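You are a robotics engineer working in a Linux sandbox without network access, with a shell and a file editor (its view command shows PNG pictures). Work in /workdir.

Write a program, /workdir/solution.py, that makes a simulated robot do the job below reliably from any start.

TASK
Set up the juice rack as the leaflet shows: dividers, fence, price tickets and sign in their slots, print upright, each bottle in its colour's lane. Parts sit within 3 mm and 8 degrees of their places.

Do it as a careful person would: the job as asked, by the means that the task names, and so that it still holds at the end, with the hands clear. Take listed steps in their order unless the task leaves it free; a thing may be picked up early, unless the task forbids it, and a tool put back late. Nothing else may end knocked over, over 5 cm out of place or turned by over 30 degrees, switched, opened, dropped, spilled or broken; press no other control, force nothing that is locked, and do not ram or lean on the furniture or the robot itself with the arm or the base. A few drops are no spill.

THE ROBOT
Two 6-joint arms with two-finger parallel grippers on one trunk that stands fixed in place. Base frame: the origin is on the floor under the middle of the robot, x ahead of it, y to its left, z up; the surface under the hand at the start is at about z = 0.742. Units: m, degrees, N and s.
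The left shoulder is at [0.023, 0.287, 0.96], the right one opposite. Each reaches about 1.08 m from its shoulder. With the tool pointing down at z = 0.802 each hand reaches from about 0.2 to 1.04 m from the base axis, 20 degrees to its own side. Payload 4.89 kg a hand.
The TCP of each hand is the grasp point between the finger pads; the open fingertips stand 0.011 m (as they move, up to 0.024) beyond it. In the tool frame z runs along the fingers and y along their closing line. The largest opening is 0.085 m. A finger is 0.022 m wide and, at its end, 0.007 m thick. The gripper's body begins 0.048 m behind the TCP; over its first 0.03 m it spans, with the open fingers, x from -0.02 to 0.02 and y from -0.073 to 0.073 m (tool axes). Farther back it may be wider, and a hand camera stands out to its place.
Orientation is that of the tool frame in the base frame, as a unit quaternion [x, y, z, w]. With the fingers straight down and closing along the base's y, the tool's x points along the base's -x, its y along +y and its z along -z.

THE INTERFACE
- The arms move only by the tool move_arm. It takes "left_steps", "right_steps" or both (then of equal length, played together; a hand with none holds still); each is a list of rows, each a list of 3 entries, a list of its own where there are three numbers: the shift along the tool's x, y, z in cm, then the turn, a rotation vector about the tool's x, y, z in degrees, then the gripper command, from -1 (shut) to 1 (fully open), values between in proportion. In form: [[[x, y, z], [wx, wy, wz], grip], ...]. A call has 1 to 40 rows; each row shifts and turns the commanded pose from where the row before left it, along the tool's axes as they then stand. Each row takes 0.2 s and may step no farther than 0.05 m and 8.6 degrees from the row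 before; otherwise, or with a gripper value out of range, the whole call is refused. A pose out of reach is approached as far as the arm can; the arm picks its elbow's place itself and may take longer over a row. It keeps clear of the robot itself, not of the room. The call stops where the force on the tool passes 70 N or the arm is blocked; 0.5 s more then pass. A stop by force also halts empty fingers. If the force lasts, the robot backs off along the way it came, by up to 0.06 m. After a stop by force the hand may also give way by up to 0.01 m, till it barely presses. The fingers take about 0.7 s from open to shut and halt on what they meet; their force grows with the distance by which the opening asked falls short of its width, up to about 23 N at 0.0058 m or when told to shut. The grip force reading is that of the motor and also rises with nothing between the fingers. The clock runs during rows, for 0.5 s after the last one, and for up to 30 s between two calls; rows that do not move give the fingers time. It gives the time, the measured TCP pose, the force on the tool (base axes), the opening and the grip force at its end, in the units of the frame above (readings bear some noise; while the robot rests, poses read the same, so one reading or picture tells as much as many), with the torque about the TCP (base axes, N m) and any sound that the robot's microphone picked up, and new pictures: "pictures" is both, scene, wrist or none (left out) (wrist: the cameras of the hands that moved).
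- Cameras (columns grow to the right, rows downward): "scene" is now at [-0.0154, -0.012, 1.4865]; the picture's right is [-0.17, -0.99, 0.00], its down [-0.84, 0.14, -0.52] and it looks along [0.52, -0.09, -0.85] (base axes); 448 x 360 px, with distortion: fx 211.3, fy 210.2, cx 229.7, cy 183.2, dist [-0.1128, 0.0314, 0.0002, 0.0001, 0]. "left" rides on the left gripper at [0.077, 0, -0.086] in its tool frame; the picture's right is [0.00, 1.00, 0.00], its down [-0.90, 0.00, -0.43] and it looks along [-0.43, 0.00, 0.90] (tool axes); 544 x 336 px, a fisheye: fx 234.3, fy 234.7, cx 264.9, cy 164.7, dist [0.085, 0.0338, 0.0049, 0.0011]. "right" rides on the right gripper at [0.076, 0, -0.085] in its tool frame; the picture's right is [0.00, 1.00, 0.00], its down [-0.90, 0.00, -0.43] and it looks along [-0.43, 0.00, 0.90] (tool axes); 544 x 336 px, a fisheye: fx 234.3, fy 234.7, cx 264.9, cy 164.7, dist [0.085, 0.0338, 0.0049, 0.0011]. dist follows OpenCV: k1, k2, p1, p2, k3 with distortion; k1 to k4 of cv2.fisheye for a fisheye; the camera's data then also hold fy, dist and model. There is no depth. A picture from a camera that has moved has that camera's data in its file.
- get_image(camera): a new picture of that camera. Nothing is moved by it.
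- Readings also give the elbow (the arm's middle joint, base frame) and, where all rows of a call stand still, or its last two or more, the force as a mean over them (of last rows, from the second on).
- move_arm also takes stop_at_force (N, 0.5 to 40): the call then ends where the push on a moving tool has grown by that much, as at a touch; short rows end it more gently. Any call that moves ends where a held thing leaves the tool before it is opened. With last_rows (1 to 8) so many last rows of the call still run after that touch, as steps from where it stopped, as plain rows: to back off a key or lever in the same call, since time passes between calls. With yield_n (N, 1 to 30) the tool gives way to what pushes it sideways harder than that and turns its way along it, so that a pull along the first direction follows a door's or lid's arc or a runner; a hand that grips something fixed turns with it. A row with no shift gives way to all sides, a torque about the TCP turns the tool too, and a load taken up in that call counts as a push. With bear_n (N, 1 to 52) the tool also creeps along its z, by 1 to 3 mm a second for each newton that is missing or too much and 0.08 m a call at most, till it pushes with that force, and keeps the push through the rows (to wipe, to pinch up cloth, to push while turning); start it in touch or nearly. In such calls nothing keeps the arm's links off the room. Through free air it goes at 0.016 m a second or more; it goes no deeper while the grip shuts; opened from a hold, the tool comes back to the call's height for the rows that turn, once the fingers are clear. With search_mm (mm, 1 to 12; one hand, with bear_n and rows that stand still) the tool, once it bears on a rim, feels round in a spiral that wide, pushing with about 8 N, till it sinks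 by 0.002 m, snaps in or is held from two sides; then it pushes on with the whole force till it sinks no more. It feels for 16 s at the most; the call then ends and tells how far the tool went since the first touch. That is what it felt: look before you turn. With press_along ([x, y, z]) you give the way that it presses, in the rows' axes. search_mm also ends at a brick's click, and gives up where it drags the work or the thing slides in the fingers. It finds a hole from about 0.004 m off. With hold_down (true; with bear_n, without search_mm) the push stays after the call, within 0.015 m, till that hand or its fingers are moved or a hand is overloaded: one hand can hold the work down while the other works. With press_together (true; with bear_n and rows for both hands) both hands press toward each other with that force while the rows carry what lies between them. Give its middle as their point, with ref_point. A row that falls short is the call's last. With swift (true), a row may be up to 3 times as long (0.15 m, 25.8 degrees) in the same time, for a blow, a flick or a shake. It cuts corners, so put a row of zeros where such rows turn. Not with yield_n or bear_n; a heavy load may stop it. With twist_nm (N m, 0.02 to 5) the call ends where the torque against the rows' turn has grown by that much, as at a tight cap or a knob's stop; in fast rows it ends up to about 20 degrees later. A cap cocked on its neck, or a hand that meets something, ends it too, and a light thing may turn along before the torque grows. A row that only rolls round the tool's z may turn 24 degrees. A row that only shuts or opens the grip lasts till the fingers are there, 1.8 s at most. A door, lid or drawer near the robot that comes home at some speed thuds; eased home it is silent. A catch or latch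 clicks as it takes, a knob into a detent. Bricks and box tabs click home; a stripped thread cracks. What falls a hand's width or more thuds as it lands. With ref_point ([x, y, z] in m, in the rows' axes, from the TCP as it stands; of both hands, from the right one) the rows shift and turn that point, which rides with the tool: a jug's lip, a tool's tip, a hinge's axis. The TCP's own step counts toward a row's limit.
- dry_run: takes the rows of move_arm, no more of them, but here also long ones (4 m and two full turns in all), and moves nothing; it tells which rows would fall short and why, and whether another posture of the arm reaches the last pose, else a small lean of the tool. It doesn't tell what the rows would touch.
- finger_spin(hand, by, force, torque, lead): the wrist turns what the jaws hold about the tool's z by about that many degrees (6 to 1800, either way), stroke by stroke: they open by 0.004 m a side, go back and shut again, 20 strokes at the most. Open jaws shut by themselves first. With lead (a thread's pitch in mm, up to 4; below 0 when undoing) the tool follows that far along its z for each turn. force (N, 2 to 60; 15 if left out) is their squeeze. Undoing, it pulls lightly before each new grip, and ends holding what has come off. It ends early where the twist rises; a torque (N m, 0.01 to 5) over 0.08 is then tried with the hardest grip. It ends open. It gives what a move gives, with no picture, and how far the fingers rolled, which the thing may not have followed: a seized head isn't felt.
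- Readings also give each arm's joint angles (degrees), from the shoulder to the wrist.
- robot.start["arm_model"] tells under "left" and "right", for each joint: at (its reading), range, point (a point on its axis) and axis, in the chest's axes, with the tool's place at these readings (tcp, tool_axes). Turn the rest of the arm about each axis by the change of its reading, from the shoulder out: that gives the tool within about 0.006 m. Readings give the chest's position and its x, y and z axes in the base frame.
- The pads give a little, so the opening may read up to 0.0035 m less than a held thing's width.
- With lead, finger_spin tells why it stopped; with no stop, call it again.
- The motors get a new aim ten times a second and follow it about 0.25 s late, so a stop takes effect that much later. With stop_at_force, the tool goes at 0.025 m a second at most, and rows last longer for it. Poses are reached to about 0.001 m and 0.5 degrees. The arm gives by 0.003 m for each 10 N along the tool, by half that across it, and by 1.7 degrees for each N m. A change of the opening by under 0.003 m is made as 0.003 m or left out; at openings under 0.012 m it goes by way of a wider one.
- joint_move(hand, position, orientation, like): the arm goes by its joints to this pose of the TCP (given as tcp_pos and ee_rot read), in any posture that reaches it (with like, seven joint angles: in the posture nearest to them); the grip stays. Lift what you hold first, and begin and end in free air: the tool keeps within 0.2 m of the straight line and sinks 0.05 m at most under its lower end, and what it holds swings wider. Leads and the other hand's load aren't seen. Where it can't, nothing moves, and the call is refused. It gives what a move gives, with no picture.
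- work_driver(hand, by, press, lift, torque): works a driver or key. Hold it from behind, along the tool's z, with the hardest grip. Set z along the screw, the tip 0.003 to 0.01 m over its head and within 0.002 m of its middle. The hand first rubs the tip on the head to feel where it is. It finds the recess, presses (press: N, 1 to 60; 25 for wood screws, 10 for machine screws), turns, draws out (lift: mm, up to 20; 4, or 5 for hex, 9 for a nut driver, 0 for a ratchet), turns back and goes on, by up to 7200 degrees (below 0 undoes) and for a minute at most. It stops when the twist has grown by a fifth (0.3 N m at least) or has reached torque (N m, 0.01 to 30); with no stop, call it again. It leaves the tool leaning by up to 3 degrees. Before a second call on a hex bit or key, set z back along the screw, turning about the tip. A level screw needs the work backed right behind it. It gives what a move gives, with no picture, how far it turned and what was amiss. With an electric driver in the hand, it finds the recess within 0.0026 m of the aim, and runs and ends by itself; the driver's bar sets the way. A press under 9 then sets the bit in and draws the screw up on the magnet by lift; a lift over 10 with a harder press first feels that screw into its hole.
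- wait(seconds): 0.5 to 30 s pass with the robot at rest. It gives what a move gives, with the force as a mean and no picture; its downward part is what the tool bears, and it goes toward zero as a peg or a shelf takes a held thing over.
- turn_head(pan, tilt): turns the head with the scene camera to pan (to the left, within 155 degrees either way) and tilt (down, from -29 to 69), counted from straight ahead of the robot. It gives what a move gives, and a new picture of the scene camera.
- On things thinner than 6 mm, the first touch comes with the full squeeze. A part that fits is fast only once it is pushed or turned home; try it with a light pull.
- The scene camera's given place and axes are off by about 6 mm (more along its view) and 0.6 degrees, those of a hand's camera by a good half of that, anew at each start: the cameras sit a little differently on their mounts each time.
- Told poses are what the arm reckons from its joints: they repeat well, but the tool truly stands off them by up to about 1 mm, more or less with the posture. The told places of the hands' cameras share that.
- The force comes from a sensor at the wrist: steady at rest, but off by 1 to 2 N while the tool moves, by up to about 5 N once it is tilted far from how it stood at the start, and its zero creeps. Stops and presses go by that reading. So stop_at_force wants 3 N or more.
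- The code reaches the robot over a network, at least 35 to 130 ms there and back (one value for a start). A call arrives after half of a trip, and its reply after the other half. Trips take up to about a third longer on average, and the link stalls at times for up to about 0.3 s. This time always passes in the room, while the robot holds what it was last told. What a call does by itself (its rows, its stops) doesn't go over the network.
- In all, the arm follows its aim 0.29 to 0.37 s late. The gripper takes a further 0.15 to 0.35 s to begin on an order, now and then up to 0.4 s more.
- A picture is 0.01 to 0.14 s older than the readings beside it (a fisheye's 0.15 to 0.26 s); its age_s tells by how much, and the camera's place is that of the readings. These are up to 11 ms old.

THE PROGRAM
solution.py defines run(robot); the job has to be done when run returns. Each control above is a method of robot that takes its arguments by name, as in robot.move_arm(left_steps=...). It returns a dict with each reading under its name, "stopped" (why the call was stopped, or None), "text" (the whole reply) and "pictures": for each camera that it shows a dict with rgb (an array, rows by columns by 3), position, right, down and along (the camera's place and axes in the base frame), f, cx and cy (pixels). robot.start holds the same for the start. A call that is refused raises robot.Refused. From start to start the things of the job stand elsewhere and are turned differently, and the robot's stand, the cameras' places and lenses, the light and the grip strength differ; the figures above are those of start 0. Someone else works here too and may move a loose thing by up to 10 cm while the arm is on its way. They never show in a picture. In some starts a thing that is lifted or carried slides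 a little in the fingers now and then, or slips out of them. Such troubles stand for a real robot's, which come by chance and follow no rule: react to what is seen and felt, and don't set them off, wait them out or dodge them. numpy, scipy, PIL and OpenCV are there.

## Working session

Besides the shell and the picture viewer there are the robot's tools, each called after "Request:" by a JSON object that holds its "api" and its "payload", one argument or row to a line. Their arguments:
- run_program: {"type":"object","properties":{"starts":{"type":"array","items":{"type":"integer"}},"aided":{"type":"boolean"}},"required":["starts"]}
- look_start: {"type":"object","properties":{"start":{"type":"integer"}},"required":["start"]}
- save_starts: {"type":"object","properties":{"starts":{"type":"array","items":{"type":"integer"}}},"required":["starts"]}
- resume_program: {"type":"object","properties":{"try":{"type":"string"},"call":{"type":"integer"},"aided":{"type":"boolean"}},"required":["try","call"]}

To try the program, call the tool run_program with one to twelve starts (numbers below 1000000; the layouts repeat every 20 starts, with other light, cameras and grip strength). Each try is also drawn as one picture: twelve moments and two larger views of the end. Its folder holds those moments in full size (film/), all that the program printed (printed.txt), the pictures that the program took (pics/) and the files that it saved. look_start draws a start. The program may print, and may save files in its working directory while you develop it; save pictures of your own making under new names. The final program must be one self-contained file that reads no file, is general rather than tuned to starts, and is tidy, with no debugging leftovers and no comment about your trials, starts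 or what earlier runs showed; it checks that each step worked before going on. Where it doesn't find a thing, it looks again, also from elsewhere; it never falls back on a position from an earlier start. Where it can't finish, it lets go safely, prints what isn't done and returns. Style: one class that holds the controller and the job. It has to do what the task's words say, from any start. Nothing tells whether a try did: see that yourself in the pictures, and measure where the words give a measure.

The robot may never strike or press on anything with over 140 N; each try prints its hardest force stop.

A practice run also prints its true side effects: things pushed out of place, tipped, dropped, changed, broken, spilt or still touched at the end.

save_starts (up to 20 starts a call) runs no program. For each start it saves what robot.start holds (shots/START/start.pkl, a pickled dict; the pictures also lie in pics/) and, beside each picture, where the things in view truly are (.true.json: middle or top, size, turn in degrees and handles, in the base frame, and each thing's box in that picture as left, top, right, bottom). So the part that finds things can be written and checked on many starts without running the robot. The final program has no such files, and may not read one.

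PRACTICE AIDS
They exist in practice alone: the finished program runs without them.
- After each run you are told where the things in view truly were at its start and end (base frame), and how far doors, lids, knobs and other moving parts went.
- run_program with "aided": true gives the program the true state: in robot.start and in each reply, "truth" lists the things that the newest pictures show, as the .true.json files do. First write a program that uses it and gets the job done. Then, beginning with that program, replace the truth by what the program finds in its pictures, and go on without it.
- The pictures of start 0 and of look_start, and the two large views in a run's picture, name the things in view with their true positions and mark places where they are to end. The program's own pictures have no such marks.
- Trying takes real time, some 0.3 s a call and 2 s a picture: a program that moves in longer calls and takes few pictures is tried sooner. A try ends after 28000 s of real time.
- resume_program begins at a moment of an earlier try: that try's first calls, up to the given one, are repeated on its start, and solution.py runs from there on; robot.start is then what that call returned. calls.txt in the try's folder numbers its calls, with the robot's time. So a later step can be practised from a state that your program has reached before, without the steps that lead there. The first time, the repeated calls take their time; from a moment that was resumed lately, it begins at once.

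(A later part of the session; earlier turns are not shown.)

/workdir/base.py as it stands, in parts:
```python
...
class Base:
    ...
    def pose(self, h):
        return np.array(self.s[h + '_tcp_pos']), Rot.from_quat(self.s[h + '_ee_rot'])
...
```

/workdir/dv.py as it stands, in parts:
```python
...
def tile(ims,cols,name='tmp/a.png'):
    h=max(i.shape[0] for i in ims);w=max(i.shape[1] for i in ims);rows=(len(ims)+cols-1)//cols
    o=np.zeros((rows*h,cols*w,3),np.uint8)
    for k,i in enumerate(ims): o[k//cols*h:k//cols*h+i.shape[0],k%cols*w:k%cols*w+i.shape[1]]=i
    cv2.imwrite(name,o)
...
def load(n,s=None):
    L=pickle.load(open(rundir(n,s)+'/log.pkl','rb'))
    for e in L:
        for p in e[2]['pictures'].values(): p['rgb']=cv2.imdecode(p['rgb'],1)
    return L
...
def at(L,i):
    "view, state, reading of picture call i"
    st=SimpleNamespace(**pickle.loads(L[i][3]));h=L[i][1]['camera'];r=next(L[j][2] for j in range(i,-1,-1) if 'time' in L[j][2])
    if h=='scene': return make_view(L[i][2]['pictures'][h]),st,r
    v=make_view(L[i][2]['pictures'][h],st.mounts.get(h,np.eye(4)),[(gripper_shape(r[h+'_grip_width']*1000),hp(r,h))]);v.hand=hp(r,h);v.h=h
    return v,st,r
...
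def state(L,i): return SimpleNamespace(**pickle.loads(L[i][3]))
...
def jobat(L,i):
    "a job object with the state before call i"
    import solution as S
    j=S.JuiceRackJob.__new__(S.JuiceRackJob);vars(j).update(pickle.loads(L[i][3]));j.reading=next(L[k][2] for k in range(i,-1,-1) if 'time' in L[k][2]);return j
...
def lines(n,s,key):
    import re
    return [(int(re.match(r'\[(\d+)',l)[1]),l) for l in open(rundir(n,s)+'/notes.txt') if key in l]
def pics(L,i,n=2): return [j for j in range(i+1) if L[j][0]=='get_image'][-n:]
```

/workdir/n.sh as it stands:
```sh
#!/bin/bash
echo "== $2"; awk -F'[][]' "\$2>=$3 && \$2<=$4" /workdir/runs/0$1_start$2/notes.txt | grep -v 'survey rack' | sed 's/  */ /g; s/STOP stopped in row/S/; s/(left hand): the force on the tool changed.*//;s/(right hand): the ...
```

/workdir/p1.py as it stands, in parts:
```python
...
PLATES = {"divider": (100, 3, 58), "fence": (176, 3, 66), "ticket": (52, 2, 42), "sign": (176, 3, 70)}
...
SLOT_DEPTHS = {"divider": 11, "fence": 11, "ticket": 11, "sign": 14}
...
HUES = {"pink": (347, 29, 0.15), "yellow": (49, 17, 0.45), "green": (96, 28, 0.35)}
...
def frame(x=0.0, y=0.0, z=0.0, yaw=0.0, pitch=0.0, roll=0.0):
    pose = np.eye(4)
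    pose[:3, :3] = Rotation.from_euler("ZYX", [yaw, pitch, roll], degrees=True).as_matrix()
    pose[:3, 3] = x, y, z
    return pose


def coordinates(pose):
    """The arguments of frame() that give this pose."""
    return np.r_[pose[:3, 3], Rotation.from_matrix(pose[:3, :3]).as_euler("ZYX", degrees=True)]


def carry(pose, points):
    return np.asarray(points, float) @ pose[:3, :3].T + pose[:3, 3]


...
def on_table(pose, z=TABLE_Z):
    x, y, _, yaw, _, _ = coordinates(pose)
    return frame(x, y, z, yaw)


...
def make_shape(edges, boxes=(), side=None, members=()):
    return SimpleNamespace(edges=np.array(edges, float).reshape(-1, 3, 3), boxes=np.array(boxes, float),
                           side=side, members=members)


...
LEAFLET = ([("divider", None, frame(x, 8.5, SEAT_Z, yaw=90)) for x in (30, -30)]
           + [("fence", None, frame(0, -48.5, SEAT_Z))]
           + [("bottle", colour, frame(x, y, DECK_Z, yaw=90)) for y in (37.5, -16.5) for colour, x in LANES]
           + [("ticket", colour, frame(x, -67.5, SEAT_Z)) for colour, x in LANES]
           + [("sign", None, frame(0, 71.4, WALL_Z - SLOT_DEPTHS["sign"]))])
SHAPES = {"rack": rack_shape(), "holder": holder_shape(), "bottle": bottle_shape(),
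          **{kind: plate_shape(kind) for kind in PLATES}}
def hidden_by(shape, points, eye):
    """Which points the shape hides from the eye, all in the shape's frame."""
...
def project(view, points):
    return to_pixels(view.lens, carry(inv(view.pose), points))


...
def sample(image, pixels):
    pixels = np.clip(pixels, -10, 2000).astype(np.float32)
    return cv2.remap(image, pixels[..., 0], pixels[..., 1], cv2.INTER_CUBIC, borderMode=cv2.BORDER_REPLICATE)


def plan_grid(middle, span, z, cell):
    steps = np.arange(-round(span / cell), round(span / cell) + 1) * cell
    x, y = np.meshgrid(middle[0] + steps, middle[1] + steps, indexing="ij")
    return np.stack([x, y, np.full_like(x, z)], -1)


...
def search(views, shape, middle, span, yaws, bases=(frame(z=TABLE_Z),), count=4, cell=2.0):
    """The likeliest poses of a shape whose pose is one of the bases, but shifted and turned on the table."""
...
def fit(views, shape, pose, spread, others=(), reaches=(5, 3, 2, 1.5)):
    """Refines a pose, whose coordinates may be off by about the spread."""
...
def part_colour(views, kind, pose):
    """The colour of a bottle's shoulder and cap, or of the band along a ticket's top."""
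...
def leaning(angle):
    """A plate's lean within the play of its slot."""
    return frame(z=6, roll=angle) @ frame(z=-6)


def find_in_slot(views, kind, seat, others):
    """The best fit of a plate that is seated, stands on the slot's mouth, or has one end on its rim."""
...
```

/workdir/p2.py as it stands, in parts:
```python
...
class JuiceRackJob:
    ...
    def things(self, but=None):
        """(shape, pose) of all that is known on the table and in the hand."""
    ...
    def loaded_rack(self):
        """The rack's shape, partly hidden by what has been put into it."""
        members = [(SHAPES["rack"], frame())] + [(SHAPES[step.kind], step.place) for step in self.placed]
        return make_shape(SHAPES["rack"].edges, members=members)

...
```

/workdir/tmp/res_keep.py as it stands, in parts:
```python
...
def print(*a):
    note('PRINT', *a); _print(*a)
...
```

View /workdir/tmp/a.png

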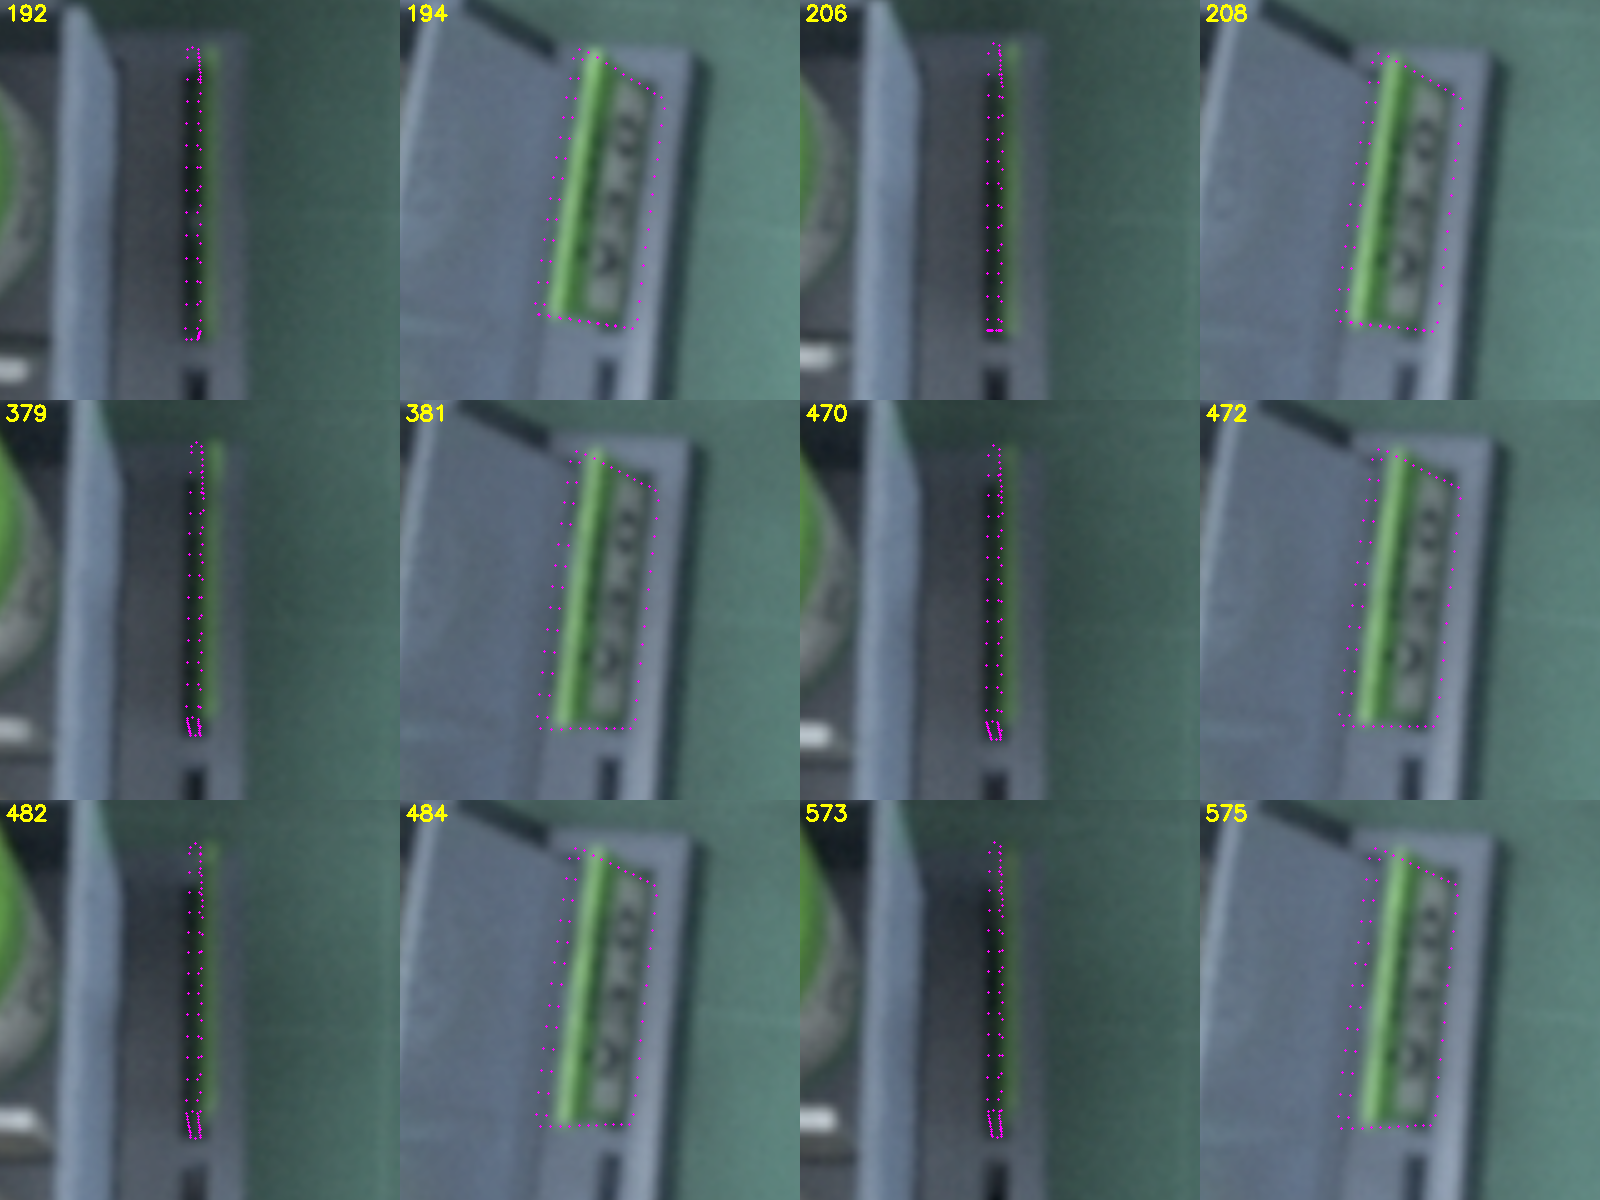

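```bash
cd /workdir && cat > mkt.py <<'E'
"collects ticket checks and rack tracks from logs"
from dv import *
import re
from multiprocessing import Pool
def one(d):
    n,s=int(d.split('/')[-1][:3]),int(d.split('start')[1])
    if not os.path.exists(d+'/log.pkl'): return [],[]
    L=load(n,s);C=[];T=[]
    for i,l in lines(n,s,'   check'):
        try: j=jobat(L,i)
        except Exception as e: continue
        if len(j.placed)>=13: continue
        k,c,p=LEAFLET[len(j.placed)]
        if k!='ticket': continue
        V=[at(L,a)[0] for a in pics(L,i,2)]
        for v in V: v.rgb=v.rgb.astype(np.uint8);v.lens={k:x for k,x in v.lens.items() if k!='rgb'}
        m=re.search(r'TRUE \[(.*?)\] (\d+) \[(.*)\]',l)
        last=not any(a>i and len(state(L,a).placed)==len(j.placed) and state(L,a).held for a in range(i,min(len(L),i+150)))
        C.append(dict(id=(n,s,i),views=V,colour=c,place=j.rack.pose@p,things=j.things(),true=m and (np.array(m[1].split(),float),int(m[2]),eval(m[3])),last=last))
    return C,T
if __name__=='__main__':
    D=[d for d in sorted(glob.glob('/workdir/runs/0*')) if int(d.split('/')[-1][:3])>=26]
    with Pool(2) as P: R=P.map(one,D,1)
    C=sum((r[0] for r in R),[]);pickle.dump(C,open('tmp/tick.pkl','wb'));print(len(C),sum(c['true'] is not None for c in C))
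    for c in C:
        if (c['true'] and c['true'][2]!=(0.747,0.789)) or not c['last']: print(c['id'],c['colour'],c['true'],c['last'])
E
OMP_NUM_THREADS=1 python mkt.py
```

```text
179 110
(26, 40, 283) green (array([  1.9, -28. , -17. ]), 114, (0.742, 0.761)) False
(26, 40, 295) green (array([  2. , -28.5, -17. ]), 114, (0.742, 0.761)) False
(26, 43, 321) pink (array([60.7,  2.6,  0. ]), 0, (0.747, 0.789)) False
(26, 46, 195) green (array([-98.4, 246.4,  -1. ]), 0, (0.746, 0.788)) False
(26, 48, 240) green (array([93.7, 99.8, -1. ]), 0, (0.746, 0.788)) False
(26, 48, 278) yellow (array([61.5, -0.9,  0. ]), 5, (0.747, 0.789)) False
(26, 49, 345) yellow (array([58.5, -0.7,  0. ]), 5, (0.747, 0.789)) False
(26, 49, 388) yellow (array([-1.4, -0.3,  6. ]), 14, (0.747, 0.8)) False
(26, 49, 399) yellow (array([-3.2,  0.5,  6. ]), 14, (0.747, 0.8)) False
(26, 49, 442) yellow (array([-3.3, -0.2,  6. ]), 14, (0.747, 0.8)) False
(26, 49, 452) yellow (array([ 2.5, -0.2,  6. ]), 14, (0.747, 0.8)) False
(26, 49, 490) pink (array([58.9, -0.5,  0. ]), 5, (0.747, 0.789)) False
(26, 53, 225) green (array([  83.5, -106.8,   -1. ]), 0, (0.746, 0.788)) False
(26, 53, 299) pink (array([60.4, -0.4,  0. ]), 5, (0.747, 0.789)) False
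(28, 63, 271) yellow None False
(28, 63, 307) yellow None False
(28, 63, 333) yellow None False
(29, 72, 208) green None False
(29, 72, 243) green None False
(33, 13, 410) green (array([124.2, -43.1, -25. ]), 90, (0.742, 0.744)) False
(33, 13, 443) green (array([125.2, -43.3, -25. ]), 90, (0.742, 0.744)) False
(33, 2, 403) green (array([159.9, 187. ,  -9. ]), 90, (0.758, 0.76)) False
(33, 2, 451) green (array([105.7, -76.3, -25. ]), 90, (0.742, 0.744)) False
(33, 2, 478) green (array([105.7, -75.7, -25. ]), 90, (0.742, 0.744)) False
(33, 2, 506) green (array([111.7, -78.8, -25. ]), 90, (0.742, 0.744)) False
(33, 2, 578) yellow (array([58.9, -0.9,  0. ]), 5, (0.747, 0.789)) False
(33, 2, 610) yellow (array([59.4, -0.9,  0. ]), 5, (0.747, 0.789)) False
(33, 2, 691) pink (array([60.5, -0.5,  0. ]), 5, (0.747, 0.789)) False
(33, 2, 727) pink (array([60.5, -0.5,  0. ]), 5, (0.747, 0.789)) False
(33, 2, 755) pink (array([60. , -0.3,  0. ]), 5, (0.747, 0.789)) False
(35, 89, 194) green (array([-0.1, -0.9,  0. ]), 5, (0.747, 0.789)) False
(35, 89, 208) green (array([-0.1, -1.1,  0. ]), 5, (0.747, 0.789)) False
(35, 89, 292) green (array([-4.7, -0.7,  0. ]), 5, (0.747, 0.789)) False
(35, 89, 369) green (array([-4.8, -0.8,  0. ]), 5, (0.747, 0.789)) False
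(35, 89, 381) green (array([ 0.5, -0.8,  0. ]), 5, (0.747, 0.789)) False
(35, 89, 472) green (array([ 0.3, -0.8,  0. ]), 5, (0.747, 0.789)) False
(35, 89, 484) green (array([ 0.4, -0.6,  0. ]), 5, (0.747, 0.789)) False
```

```bash
cd /workdir && cat > t19.py <<'E'
from dv import *
from multiprocessing import Pool
C=pickle.load(open('tmp/tick.pkl','rb'))
for c in C:
    for v in c['views']: v.rgb=v.rgb.astype(np.float32)
    t=c['true'];c['label']=('seat' if c['last'] else '?') if t is None else 'absent' if norm(t[0])>15 else 'seat' if t[0][2]<1.5 else 'askew'
def old(c):
    r=find_in_slot(c['views'],'ticket',c['place'],c['things']);return r.pose,r.merit,r.alt.merit,part_colour(c['views'],'ticket',r.pose)
if __name__=='__main__':
    with Pool(2) as P: R=P.map(old,C)
    ims={}
    for c,(p,m,a,col) in zip(C,R):
        z=(p-c['place'])[2,3]
        if c['label']=='seat' and (z>1.5 or m<1.3 or col!=c['colour']) or c['label'] in('?','askew') or c['label']=='absent' and m>.9: print(c['id'],c['label'],c['colour'],round(z,1),round(m,2),round(a,2),col)
        if c['label']=='seat' and z<1 and m>1.4:
            x,zz=np.meshgrid(np.arange(-35,35,.2),np.arange(55,0,-.2));g=np.stack([x,0*x-1,zz],-1);v=c['views'][1]
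            ims.setdefault(c['colour'],[]).append(sample(v.rgb,project(v,carry(p,g))))
    print(np.percentile([m for c,(p,m,a,col) in zip(C,R) if c['label']=='seat'],[0,5,10,25,50,75]))
    o=[np.mean(v,0)[:,:,::-1].clip(0,255).astype(np.uint8).copy() for v in ims.values()]
    for im in o:
        for z in range(5,55,5): cv2.putText(im,'-'+str(z),(0,int((55-z)*5)+4),0,.4,(0,255,255),1)
    tile(o,3)
E
OMP_NUM_THREADS=1 python t19.py
```

```text
(26, 40, 295) absent green 5.8 0.91 0.6 None
(26, 43, 321) absent pink 0.1 1.14 1.08 None
(26, 46, 195) absent green 5.5 1.11 0.86 None
(26, 48, 240) absent green -0.0 1.0 0.98 None
(26, 48, 278) absent yellow 5.5 0.93 0.72 None
(26, 49, 388) askew yellow 5.2 1.74 1.01 yellow
(26, 49, 399) askew yellow 5.3 1.14 0.73 yellow
(26, 49, 442) askew yellow 5.1 1.45 0.88 yellow
(26, 49, 452) askew yellow 5.6 1.66 1.1 yellow
(26, 50, 296) seat yellow -0.0 1.19 0.82 yellow
(26, 53, 225) absent green -0.0 1.04 0.83 None
(26, 53, 299) absent pink 4.9 0.92 0.7 None
(28, 62, 214) seat green -0.0 1.23 1.07 green
(28, 62, 233) seat yellow -0.0 1.2 0.95 yellow
(28, 62, 258) seat pink 0.1 1.27 1.07 pink
(28, 63, 271) ? yellow 0.0 0.88 0.65 None
(28, 63, 307) ? yellow 0.0 0.56 0.53 None
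(28, 63, 333) ? yellow 2.7 0.58 0.42 None
(28, 63, 395) seat pink -0.0 1.21 1.15 pink
(29, 72, 208) ? green 4.7 0.76 0.39 None
(29, 72, 243) ? green 10.0 0.75 0.6 None
(29, 72, 306) seat green 5.4 1.27 0.89 green
(29, 72, 321) seat green 5.4 1.62 0.89 green
(29, 72, 336) seat green 5.4 1.64 1.16 green
(29, 72, 351) seat green 5.1 1.5 0.87 green
(29, 72, 366) seat green 5.4 1.56 0.91 green
(29, 72, 381) seat green 5.3 1.53 1.13 green
(29, 72, 396) seat green 2.7 1.45 1.17 green
(30, 12, 253) seat green 0.0 1.75 1.18 None
(33, 13, 410) absent green 0.1 1.03 0.89 None
(33, 13, 443) absent green 0.1 1.04 0.94 None
(33, 2, 403) absent green 10.0 0.93 0.85 None
(33, 2, 478) absent green 0.1 1.06 0.9 None
(33, 2, 541) seat green 2.7 1.41 1.3 green
(33, 2, 578) absent yellow 0.0 0.97 0.96 None
(33, 2, 691) absent pink -0.0 1.05 1.0 None
(33, 2, 727) absent pink 2.9 1.03 0.97 None
(33, 2, 755) absent pink 0.0 1.0 0.9 None
(33, 6, 293) absent pink -0.0 1.0 0.61 None
(35, 89, 194) seat green 0.0 1.28 1.04 None
(35, 89, 208) seat green 5.5 1.36 1.31 None
(35, 89, 292) seat green 5.0 1.03 0.7 None
(35, 89, 369) seat green 4.9 1.2 0.64 green
(35, 89, 381) seat green -0.0 1.1 1.04 green
(35, 89, 472) seat green -0.0 1.13 1.08 green
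(35, 89, 484) seat green -0.0 1.09 1.1 green
(35, 89, 575) seat green 2.7 0.91 0.85 green
(35, 89, 608) seat yellow -0.0 1.27 1.01 yellow
(35, 89, 627) seat pink -0.0 1.19 1.05 pink
[0.91 1.19 1.27 1.52 1.67 1.8 ]
```

View /workdir/tmp/a.png

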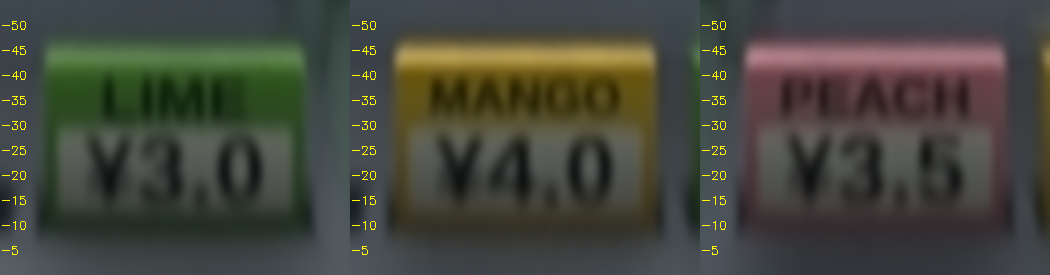

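```bash
cd /workdir && cat > t20.py <<'E'
from t19 import *
for c in C:
    if c['id'][:2]==(29,72) and c['id'][2]>300: c['label']='askew'
    if c['label']=='?': c['label']='absent'
BAND=make_shape([],[(-26,26,-1,1,30,42)])
def band_match(views,colour,seat,pose):
    grid=carry(seat,plan_grid((0,0),36,38,0.75)[:,22:-22])
    turn=np.radians(HUES[colour][0]-np.array([0,120,240]))
    tints,masks=[],[]
    for view in views:
        rgb=sample(view.rgb,project(view,grid))
        tint=rgb@np.cos(turn)/(rgb.mean(2)+20)
        mask=hidden_by(BAND,carry(inv(pose),grid.reshape(-1,3)),carry(inv(pose),view.pose[:3,3]))
        mask=cv2.GaussianBlur(mask.reshape(tint.shape).astype(np.float32),(0,0),1.5)
        tints.append(tint-tint.mean());masks.append(mask-mask.mean())
    return [ (t*m).sum()/(norm(t)*norm(m)+1e-9) for t,m in zip(tints,masks)]+[(t*m).sum()/(norm(m)**2+1e-9) for t,m in zip(tints,masks)]
def allfits(c):
    kind='ticket';seat=c['place'];views=c['views'];others=c['things']
    def fits(guesses, leans, spread):
        return [fit(views, SHAPES[kind], seat @ leaning(lean) @ guess, spread, others, (3, 2, 1.5)) for guess in guesses for lean in leans]
    S = fits([frame(y=y) for y in (-0.7, 0.7)], (0, -2.5, 2.5, -5, 5), (0.7, 0.5, 0.1, 0.3, 0, 2))
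    half, depth = PLATES[kind][0] / 2, SLOT_DEPTHS[kind]
    steepest = np.degrees(depth / (2 * half))
    guesses = [frame(end * (half - shift), pitch=end * share * steepest) @ frame(-end * half) for end in (-1, 1) for share, shift in ((0.5, 0), (0.9, 2), (1, 5), (1, 8))]
    A = fits(guesses + [frame(z=depth / 2), frame(z=depth - 1)], (0, -4, 4), (2, 0.3, 0.2, 0.2, 0.2, 2))
    return np.array([[r.merit,*band_match(views,c['colour'],seat,r.pose),part_colour(views,kind,r.pose)==c['colour'],*coordinates(inv(seat)@r.pose)] for r in S+A])
if __name__=='__main__':
    t=time.time()
    with Pool(2) as P: R=P.map(allfits,C)
    pickle.dump([(c['id'],c['label'],c['colour'],r) for c,r in zip(C,R)],open('tmp/tickfits.pkl','wb'));print(time.time()-t)
E
OMP_NUM_THREADS=1 python t20.py; python - <<'E'
import pickle,numpy as np
np.set_printoptions(suppress=True,precision=2,linewidth=170)
R=pickle.load(open('/workdir/tmp/tickfits.pkl','rb'))
for w in (0,1,2,4,100):
    out={}
    for id,lab,col,r in R:
        s=r[:,0]+w*(r[:,1:3].mean(1)-.6);a,b=s[:10].max(),s[10:].max();k=s.argmax()
        out.setdefault(lab,[]).append((a-b,max(a,b),r[k,1],r[k,2],r[k,4],r[k,5]))
    print('w',w)
    for lab,v in out.items():
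        v=np.array(v);print('  ',lab,'margin',np.sort(v[:,0])[[0,1,2,3,4,5,len(v)//2,-2,-1]],'score',np.sort(v[:,1])[[0,1,2,3,len(v)//2,-2,-1]],'col',v[:,5].sum(),len(v))
        if w==2: print('       ncc top',np.sort(v[:,2])[[0,1,2,3,len(v)//2,-1]],'side',np.sort(v[:,3])[[0,1,2,3,len(v)//2,-1]],'amp',np.sort(v[:,4])[[0,1,2,len(v)//2,-2,-1]])
E
```

```text
196.34877729415894
w 0
   absent margin [-0.37 -0.35 -0.34 -0.31 -0.29 -0.27 -0.07  0.39  0.39] score [0.4  0.53 0.55 0.56 0.79 1.11 1.14] col 0.0 47
   seat margin [-0.56 -0.33 -0.1  -0.06 -0.05 -0.02  0.54  0.87  0.88] score [0.91 1.03 1.1  1.1  1.68 1.95 1.95] col 117.0 121
   askew margin [-0.74 -0.73 -0.65 -0.63 -0.57 -0.57 -0.57 -0.37 -0.28] score [1.14 1.27 1.45 1.45 1.53 1.66 1.74] col 11.0 11
w 1
   absent margin [-0.35 -0.33 -0.32 -0.3  -0.3  -0.26 -0.05  0.4   0.41] score [-0.27 -0.2  -0.17 -0.14  0.1   0.65  0.66] col 0.0 47
   seat margin [-0.53 -0.31 -0.08  0.03  0.05  0.08  0.62  0.97  1.  ] score [0.81 1.01 1.1  1.21 1.8  2.1  2.14] col 120.0 121
   askew margin [-0.85 -0.79 -0.79 -0.76 -0.69 -0.66 -0.66 -0.46 -0.3 ] score [1.32 1.44 1.54 1.62 1.66 1.8  1.89] col 11.0 11
w 2
   absent margin [-0.38 -0.35 -0.3  -0.28 -0.27 -0.26 -0.05  0.41  0.44] score [-0.88 -0.87 -0.87 -0.86 -0.6   0.23  0.26] col 0.0 47
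       ncc top [-0.26 -0.23 -0.22 -0.21 -0.14  0.25] side [-0.21 -0.17 -0.14 -0.12 -0.01  0.29] amp [-0.1  -0.05 -0.03 -0.    0.08  0.08]
   seat margin [-0.51 -0.28 -0.05  0.13  0.15  0.17  0.7   1.11  1.12] score [0.83 0.99 1.12 1.31 1.92 2.3  2.34] col 121.0 121
       ncc top [0.43 0.52 0.54 0.54 0.74 0.93] side [0.59 0.6  0.6  0.6  0.71 0.83] amp [0.39 0.39 0.39 0.63 1.09 1.11]
   askew margin [-1.06 -0.94 -0.78 -0.78 -0.78 -0.76 -0.76 -0.52 -0.32] score [1.52 1.61 1.62 1.74 1.78 1.86 2.12] col 11.0 11
       ncc top [0.59 0.62 0.64 0.64 0.67 0.88] side [0.69 0.74 0.75 0.76 0.77 0.83] amp [0.52 0.52 0.52 0.56 0.82 0.82]
w 4
   absent margin [-0.45 -0.45 -0.37 -0.31 -0.24 -0.24 -0.03  0.46  0.52] score [-2.51 -2.36 -2.25 -2.25 -1.96 -0.55 -0.53] col 0.0 47
   seat margin [-0.45 -0.29  0.03  0.15  0.19  0.27  0.86  1.37  1.37] score [0.86 1.04 1.14 1.28 2.14 2.75 2.76] col 121.0 121
   askew margin [-1.31 -1.12 -1.05 -1.01 -0.99 -0.83 -0.83 -0.63 -0.36] score [1.78 1.93 1.94 1.96 2.   2.28 2.57] col 11.0 11
w 100
   absent margin [-12.5   -4.8   -3.75  -3.12  -3.1   -2.88   0.97   4.4    5.82] score [-72.69 -72.63 -72.41 -72.4  -63.77 -32.98 -32.2 ] col 0.0 47
   seat margin [-2.28 -1.85 -1.48  0.7   1.1   1.35  7.17 13.4  14.48] score [-5.86  2.19  2.51  2.55 14.56 28.83 29.3 ] col 121.0 121
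   askew margin [-15.01 -13.17 -12.97 -12.01  -8.67  -5.28  -5.28  -3.37  -2.22] score [ 9.54 11.82 11.85 13.   14.29 22.09 24.21] col 11.0 11
```

```bash
cd /workdir && python - <<'E'
import glob,re,collections,numpy as np
np.set_printoptions(suppress=True,precision=2,linewidth=170)
d=collections.defaultdict(list);tr=[]
for f in sorted(glob.glob('runs/02[6-9]_start*/notes.txt')+glob.glob('runs/03*_start*/notes.txt')):
    L=open(f).read().splitlines();name=None;fresh=False
    for k,l in enumerate(L):
        m=re.search(r'(\w+) seen \[',l)
        if m: name=m[1]
        if 'down' in l and 'PRINT' not in l and 'STOP' not in l: fresh=True
        if 'PRINT' in l: fresh=False
        m=re.search(r'\[(\d+)\]    check \[(.*?)\] ([\d.-]+) ([\d.-]+) (\w+) (\w+) (.*)',l)
        if m and fresh:
            d[name].append((round(float(m[3])+float(m[4]),2),m[5],f[5:16],m[1],m[7][:34]));fresh=False
        m=re.search(r'\[(\d+)\]    track rack \[(.*?)\] ([\d.-]+) ([\d.-]+)',l)
        if m: tr.append((float(m[3]),float(m[4]),f[5:16],m[1]))
for k,v in d.items():
    if k=='ticket': continue
    v.sort();print(k,len(v),np.percentile([a[0] for a in v],[5,10,25,50]))
    for a in v[:5]+[a for a in v[5:] if a[1]=='False']: print('    ',a)
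tr.sort();print(len(tr),np.percentile([a[0] for a in tr],[0,1,5,10,25,50]),np.percentile([a[1] for a in tr],[0,1,5,10,25,50]));print(collections.Counter(a[2] for a in tr if a[0]<.3))
E
```

```text
divider 95 [1.44 1.53 1.66 1.8 ]
     (1.21, 'True', '035_start89', '64', 'TRUE [ 1.8 -0.   0. ] 0 [0.747, 0.')
     (1.26, 'True', '028_start62', '45', 'None')
     (1.35, 'True', '033_start2/', '259', 'TRUE [0.6 1.3 0. ] 180 [0.747, 0.8')
     (1.36, 'True', '029_start71', '45', 'None')
     (1.44, 'True', '028_start63', '45', 'None')
     (1.82, 'False', '026_start51', '91', 'TRUE [-5.8 -0.9  6. ] 7 [0.747, 0.')
     (1.92, 'False', '026_start51', '62', 'TRUE [-1.2 -1.6  5. ] 6 [0.747, 0.')
fence 56 [0.69 0.73 1.59 1.79]
     (0.58, 'False', '033_start11', '307', 'TRUE [-3.   0.2 14. ] 2 [0.757, 0.')
     (0.63, 'False', '033_start11', '445', 'TRUE [-3.6  0.2 14. ] 2 [0.758, 0.')
     (0.65, 'False', '033_start11', '376', 'TRUE [-4.9  0.4 14. ] 2 [0.758, 0.')
     (0.7, 'False', '033_start11', '788', 'TRUE [-2.6  0.2 14. ] 0 [0.761, 0.')
     (0.73, 'False', '033_start11', '856', 'TRUE [-3.9 -0.5 14. ] 0 [0.761, 0.')
     (0.73, 'False', '033_start11', '924', 'TRUE [-3.8  0.4 14. ] 0 [0.761, 0.')
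     (0.76, 'False', '033_start11', '720', 'TRUE [-2.8 -0.9 14. ] 0 [0.761, 0.')
     (0.82, 'False', '033_start11', '651', 'TRUE [-2.5  0.2 14. ] 0 [0.761, 0.')
     (0.83, 'False', '033_start11', '992', 'TRUE [-3.5  0.4 14. ] 0 [0.761, 0.')
     (0.97, 'False', '033_start11', '583', 'TRUE [-2.9  0.4 14. ] 0 [0.761, 0.')
     (1.8, 'False', '026_start43', '140', 'TRUE [-3.7  0.6  6. ] 4 [0.747, 0.')
bottle 263 [1.34 1.42 1.58 1.72]
     (0.98, 'True', '029_start77', '129', 'None')
     (1.06, 'True', '029_start77', '150', 'None')
     (1.11, 'True', '029_start77', '169', 'None')
     (1.13, 'True', '029_start79', '99', 'None')
     (1.18, 'True', '029_start79', '135', 'None')
     (1.57, 'False', '026_start53', '100', 'TRUE [ 1.7  1.3 -0.5] 0 [0.758, 0.')
     (1.58, 'False', '030_start19', '240', 'TRUE [ 1.3 -5.6 -0.5] 0 [0.758, 0.')
     (1.72, 'False', '030_start3/', '253', 'TRUE [-0.3 -1.8 -0.5] 0 [0.758, 0.')
     (1.75, 'False', '031_start15', '35', 'TRUE [ 0.8  2.  -0.5] 0 [0.758, 0.')
     (1.83, 'False', '026_start49', '210', 'TRUE [ 0.6 -1.9 -0.5] 0 [0.758, 0.')
     (1.86, 'False', '030_start3/', '362', 'TRUE [-0.1  6.1 -0.5] 0 [0.758, 0.')
sign 36 [1.33 1.4  1.63 1.79]
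     (1.2, 'True', '026_start50', '369', 'TRUE [ 0.8 -0.   0. ] 0 [0.853, 0.')
     (1.26, 'False', '026_start51', '422', 'TRUE [-0.6 -0.4  0. ] 0 [0.853, 0.')
     (1.36, 'True', '033_start13', '827', 'TRUE [-0.7 -0.1  0. ] 0 [0.853, 0.')
     (1.38, 'True', '035_start89', '646', 'TRUE [-0.1  0.8  0. ] 0 [0.853, 0.')
     (1.41, 'True', '030_start0/', '455', 'TRUE [ 0.6 -0.4  0. ] 0 [0.853, 0.')
     (1.64, 'False', '029_start78', '251', 'None')
2106 [0.07 0.27 0.41 0.47 0.6  0.7 ] [0.15 0.5  0.56 0.61 0.71 0.79]
Counter({'035_start89': 6, '028_start62': 4, '029_start72': 3, '026_start43': 3, '026_start42': 2, '026_start49': 2, '026_start51': 2, '033_start6/': 1, '029_start77': 1, '028_start67': 1, '033_start13': 1, '028_start63': 1, '026_start53': 1, '033_start2/': 1, '026_start40': 1})
```

```bash
cd /workdir && cat > t21.py <<'E'
from dv import *
import re
from multiprocessing import Pool
def one(d):
    n,s=int(d.split('/')[-1][:3]),int(d.split('start')[1])
    if not os.path.exists(d+'/log.pkl'): return []
    L=load(n,s);out=[]
    for i,l in lines(n,s,'survey rack'):
        m=re.search(r'rack \[(.*)\] ([-\d.]+) ([-\d.]+)',l);p=frame(*np.array(m[1].split(),float));merit=float(m[2])+float(m[3])
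        j=jobat(L,i)
        if j.hand not in j.mounts or merit<.9: continue
        e=coordinates(inv(j.rack.pose)@p)
        if abs(e).max()>15: continue
        row=[n,s,i,merit,*e[[0,1,3]]]
        if norm(e[:2])>1.5:
            v=at(L,i)[0];sh=j.loaded_rack();ot=j.things()[-1:] if j.held else []
            a=fit([v],sh,j.rack.pose,(3,3,0.5,1,0,0),ot,(3,2,1.5))
            b=max((fit([v],sh,on_table(p)@frame(x,y),(3,3,0.5,1,0,0),ot,(3,2,1.5)) for x in(-5,0,5) for y in (-4,0,4)),key=lambda r:r.merit)
            print(np.array(row),'known',round(a.merit,2),coordinates(inv(j.rack.pose)@a.pose)[[0,1,3]],'grid',round(b.merit,2),coordinates(inv(j.rack.pose)@b.pose)[[0,1,3]],flush=True)
        out.append(row)
    return out
if __name__=='__main__':
    D=[d for d in sorted(glob.glob('/workdir/runs/0*')) if int(d.split('/')[-1][:3])>=26]
    with Pool(2) as P: R=sum(P.map(one,D,1),[])
    print(len(R))
E
OMP_NUM_THREADS=1 python t21.py | tr -s ' '; ./n.sh 29 78 240 300 | grep -v "STOP\|track" | cut -c1-150 | head -20
```

```text
[ 26. 43. 382. 1.02 4.9 -0.74 -0.12] known 1.33 [ 0.56 -1.47 -0.05] grid 1.36 [ 0.65 -1.55 -0.05]
[ 26. 49. 391. 1.04 2.33 -1.35 -0.51] known 1.47 [-3.63 -1.15 -0.37] grid 1.44 [-3.69 -1.17 -0.39]
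[ 26. 49. 444. 1.48 -5.89 -0.57 -0.03] known 1.04 [-0.48 -0.5 0.07] grid 1.52 [-5.91 -0.63 -0.05]
[ 26. 49. 537. 1.56 2.08 -0.78 -0.2 ] known 1.54 [ 2.07 -0.79 -0.2 ] grid 1.56 [ 2.07 -0.81 -0.2 ]
[ 30. 19. 242. 1.6 0.75 1.59 -0.09] known 1.5 [ 0.4 0.6 -0.16] grid 1.54 [ 0.43 0.65 -0.16]
[ 30. 19. 309. 1.67 0.45 2.01 -0.14] known 1.65 [ 0.07 0.75 -0.2 ] grid 1.65 [ 0.08 0.84 -0.21]
[ 30. 19. 340. 1.13 -4.76 -3.84 0.14] known 1.54 [-0.41 -1.93 0.12] grid 1.54 [-0.41 -1.94 0.13]
[ 30. 19. 373. 1.65 4.88 2.01 -0.04] known 0.92 [ 0.12 1.99 -0.08] grid 1.65 [ 4.85 1.96 -0.03]
[ 30. 19. 483. 1.66 0.72 2.25 -0.1 ] known 1.64 [ 0.32 0.91 -0.16] grid 1.62 [ 0.31 0.82 -0.16]
[ 30. 19. 562. 1.59 -0.78 -1.79 0.09] known 1.62 [-0.7 -1.99 0.09] grid 1.65 [-0.7 -2.02 0.09]
[ 30. 19. 657. 1.66 0.65 1.89 -0.07] known 1.66 [ 0.33 0.88 -0.13] grid 1.67 [ 0.32 0.81 -0.12]
[ 33. 13. 776. 1.06 4.98 0.09 -0.16] known 1.6 [-0.1 0.49 -0.09] grid 1.61 [-0.13 0.57 -0.11]
[ 33. 13. 813. 1.5 -3.94 1.82 -0.13] known 1.07 [ 1.01 1.56 -0.1 ] grid 1.32 [-4.17 1.59 -0.15]
[ 35. 89. 282. 1.09 5.94 -0.88 -0.31] known 1.53 [-0.28 -0.81 -0.23] grid 1.54 [-0.26 -0.77 -0.22]
[ 35. 89. 371. 1.11 -5.13 -0.34 -0.01] known 0.83 [ 0.6 -0.35 -0.03] grid 1.12 [-5.11 -0.36 -0.02]
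312
== 78
[241] above None [ 4.13 30.18] [-0.3, -0.2, -0.1] None 0
[242] floor None [ 4.2 12.48] [-0.5, -0.6, -0.3] None 0
[243] end True [-1.62 13.78] [-0.7, -0.4, -0.1] None 0
[244] down True [2.17 6.28] [-0.2, -0.3, 1.2] None 0
[251] check [-4.71 0.15 7.01 -0.2 4.52 0.11] 0.92 0.72 False None None
[251] PRINT sign: it is not seen sitting in its place
[261] holder [437.25 214.3 742.07 1.21 0. 0. ] 0.61
[261] sign [-1.91 0.38 12.9 0.07 -0.02 -3.74] 0.35 0.27 None
[265] check [-5.3 -0. 6.86 0.03 4.59 0.12] 0.96 0.94 False None None
[265] sign grip 6.0 [-0. -0.14 72.24 0. 0. 0.12] 33.57
[267] sign seen [ 0.06 0.34 0. 0.07 -0. -0.06] 0.93 0.18 None
[269] width 2.9
[274] above None [ 3.16 30.27] [-0.3, -0.6, -0.4] None 0
[275] floor None [ 4.71 -0.33] [-0.6, -1.4, 0.3] None 0
[276] end True [0.22 0.37] [-1.1, -0.9, -0.7] None 0
[277] down True [ 5.4 -6.93] [-3.7, 0.0, 0.3] None 0
[284] check [-0.09 0.64 -0.05 -0. 0. 0.89] 0.9 0.86 True None None
```

```bash
cd /workdir && cat > t22.py <<'E'
from dv import *
import re
from multiprocessing import Pool
def one(d):
    n,s=int(d.split('/')[-1][:3]),int(d.split('start')[1])
    if not os.path.exists(d+'/log.pkl'): return []
    L=load(n,s);out=[]
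    for i,l in lines(n,s,'track rack'):
        if L[i][0]!='get_image': continue
        j=jobat(L,i);v=at(L,i)[0];ot=j.things(j.rack)
        if not j.held and len(j.placed)<13: k,c,p=LEAFLET[len(j.placed)];ot.append((SHAPES[k],j.rack.pose@p))
        F=[fit([v],SHAPES['rack'],j.rack.pose@frame(x),(1,1,1,.5,0,0),ot,(3,2,1.5)) for x in (0,-5,5)]
        G=[f for f in F[1:] if norm((f.pose-F[0].pose)[:2,3])>1.5]
        if G:
            g=max(G,key=lambda f:f.merit);out.append([g.merit-F[0].merit,n,s,i,F[0].merit,F[0].quality,*coordinates(inv(F[0].pose)@g.pose)[:2]])
    return out
if __name__=='__main__':
    D=[d for d in sorted(glob.glob('/workdir/runs/0*')) if int(d.split('/')[-1][:3])>=26]
    with Pool(2) as P: R=sum(P.map(one,D,1),[])
    R.sort(reverse=True);print(len(R))
    for r in R[:45]: print(' '.join(f'{x:.2f}' if isinstance(x,float) else str(x) for x in r),end=' | ')
    print(np.percentile([r[0] for r in R],[50,90,95]))
E
OMP_NUM_THREADS=1 python t22.py
```

```text
2106
0.72 33 13 809 0.61 0.23 -3.35 0.13 | 0.65 26 49 376 0.93 0.31 -4.37 0.05 | 0.64 26 43 413 0.90 0.34 -4.83 0.02 | 0.51 33 13 784 1.03 0.37 -4.89 0.03 | 0.49 26 49 430 1.07 0.41 -5.48 0.00 | 0.49 35 89 354 0.73 0.15 -6.12 -0.04 | 0.44 35 89 359 0.74 0.16 -6.03 -0.01 | 0.40 35 89 338 0.76 0.18 -6.03 -0.00 | 0.39 26 49 378 1.05 0.45 -5.30 -0.01 | 0.38 26 49 432 0.94 0.37 -5.31 -0.01 | 0.37 35 89 343 0.73 0.18 -6.07 -0.02 | 0.37 35 89 348 0.74 0.20 -5.89 0.02 | 0.36 35 89 331 1.11 0.37 -5.38 -0.08 | 0.32 26 43 423 0.70 0.24 -3.62 0.07 | 0.32 35 89 333 0.88 0.27 -6.06 -0.02 | 0.30 26 43 415 0.97 0.38 -4.69 0.00 | 0.29 28 63 269 0.92 0.25 4.76 -0.10 | 0.29 29 77 295 0.72 0.17 -4.61 -0.01 | 0.29 33 2 778 1.08 0.35 4.60 0.03 | 0.27 33 2 780 0.83 0.28 4.57 -0.03 | 0.27 26 43 388 0.91 0.22 -3.17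 0.00 | 0.21 35 89 290 0.83 0.30 -4.78 0.05 | 0.18 35 89 367 0.88 0.34 -4.68 0.03 | 0.13 28 67 284 0.81 0.20 -5.48 0.02 | 0.07 30 10 235 1.10 0.35 -4.68 -0.03 | 0.06 26 48 276 1.16 0.41 -4.60 -0.01 | 0.06 28 68 215 1.12 0.39 -4.99 -0.01 | 0.06 33 2 788 1.08 0.43 4.76 0.11 | 0.05 33 6 415 0.21 0.07 4.51 -0.05 | 0.04 28 69 184 1.31 0.58 4.53 -0.04 | 0.03 30 10 240 1.00 0.33 -4.69 0.00 | 0.01 28 62 223 0.89 0.29 -5.10 -0.02 | -0.00 30 8 217 1.22 0.45 -5.01 -0.03 | -0.00 29 74 217 1.36 0.59 4.72 -0.01 | -0.00 26 50 367 1.14 0.53 7.11 0.00 | -0.00 28 62 242 0.85 0.34 -4.75 0.08 | -0.01 33 2 576 1.32 0.51 4.69 -0.01 | -0.01 26 40 273 1.19 0.45 5.02 -0.01 | -0.01 33 1 438 1.14 0.47 4.71 -0.01 | -0.01 33 2 337 0.92 0.31 5.24 0.11 | -0.02 28 62 287 0.61 0.29 4.66 0.02 | -0.03 29 79 215 1.27 0.52 -5.13 0.05 | -0.03 26 49 586 1.10 0.48 4.35 0.02 | -0.04 26 49 440 0.90 0.40 -6.27 -0.12 | -0.04 35 89 565 1.16 0.52 5.49 -0.01 | [-0.52 -0.21 -0.13]
```

```bash
cd /workdir && OMP_NUM_THREADS=1 python - <<'E'
from dv import *
for n,s,i in ((28,63,269),(29,77,295),(33,2,778),(28,67,284),(30,10,235)):
    L=load(n,s);T=[a for a,l in lines(n,s,'track rack')];k=T.index(i)
    P=np.array([coordinates(state(L,a+1).rack.pose) for a in T]);ref=frame(*np.median(P[max(0,k-14):k+6],0))
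    print(n,s,i,' '.join(f"{a}{'*' if a==i else ''}:{coordinates(inv(ref)@frame(*p))[0]:.1f}" for a,p in list(zip(T,P))[k-7:k+5]),state(L,i).held and state(L,i).held.name)
E
```

```text
28 63 269 217:-0.1 224:0.1 226:0.1 232:-0.1 240:0.0 242:0.4 250:0.0 269*:-0.2 305:-0.8 331:0.0 357:0.4 359:0.1 None
29 77 295 249:0.4 257:-0.3 266:-0.2 268:-0.2 276:-0.0 285:0.4 287:0.9 295*:0.0 None
33 2 778 608:-0.1 657:0.5 659:0.3 667:1.0 689:-0.2 725:-0.6 753:-0.2 778*:0.4 780:-0.2 788:0.1 810:-0.6 819:-0.2 pink ticket
28 67 284 238:0.2 246:0.4 255:-0.0 257:0.1 265:0.0 274:-0.2 276:-0.5 284*:0.3 None
30 10 235 195:0.1 197:0.3 205:-0.1 214:0.1 216:0.0 224:-0.6 233:-0.1 235*:-0.4 240:-0.4 248:-0.5 257:-0.2 259:-0.0 pink ticket
```

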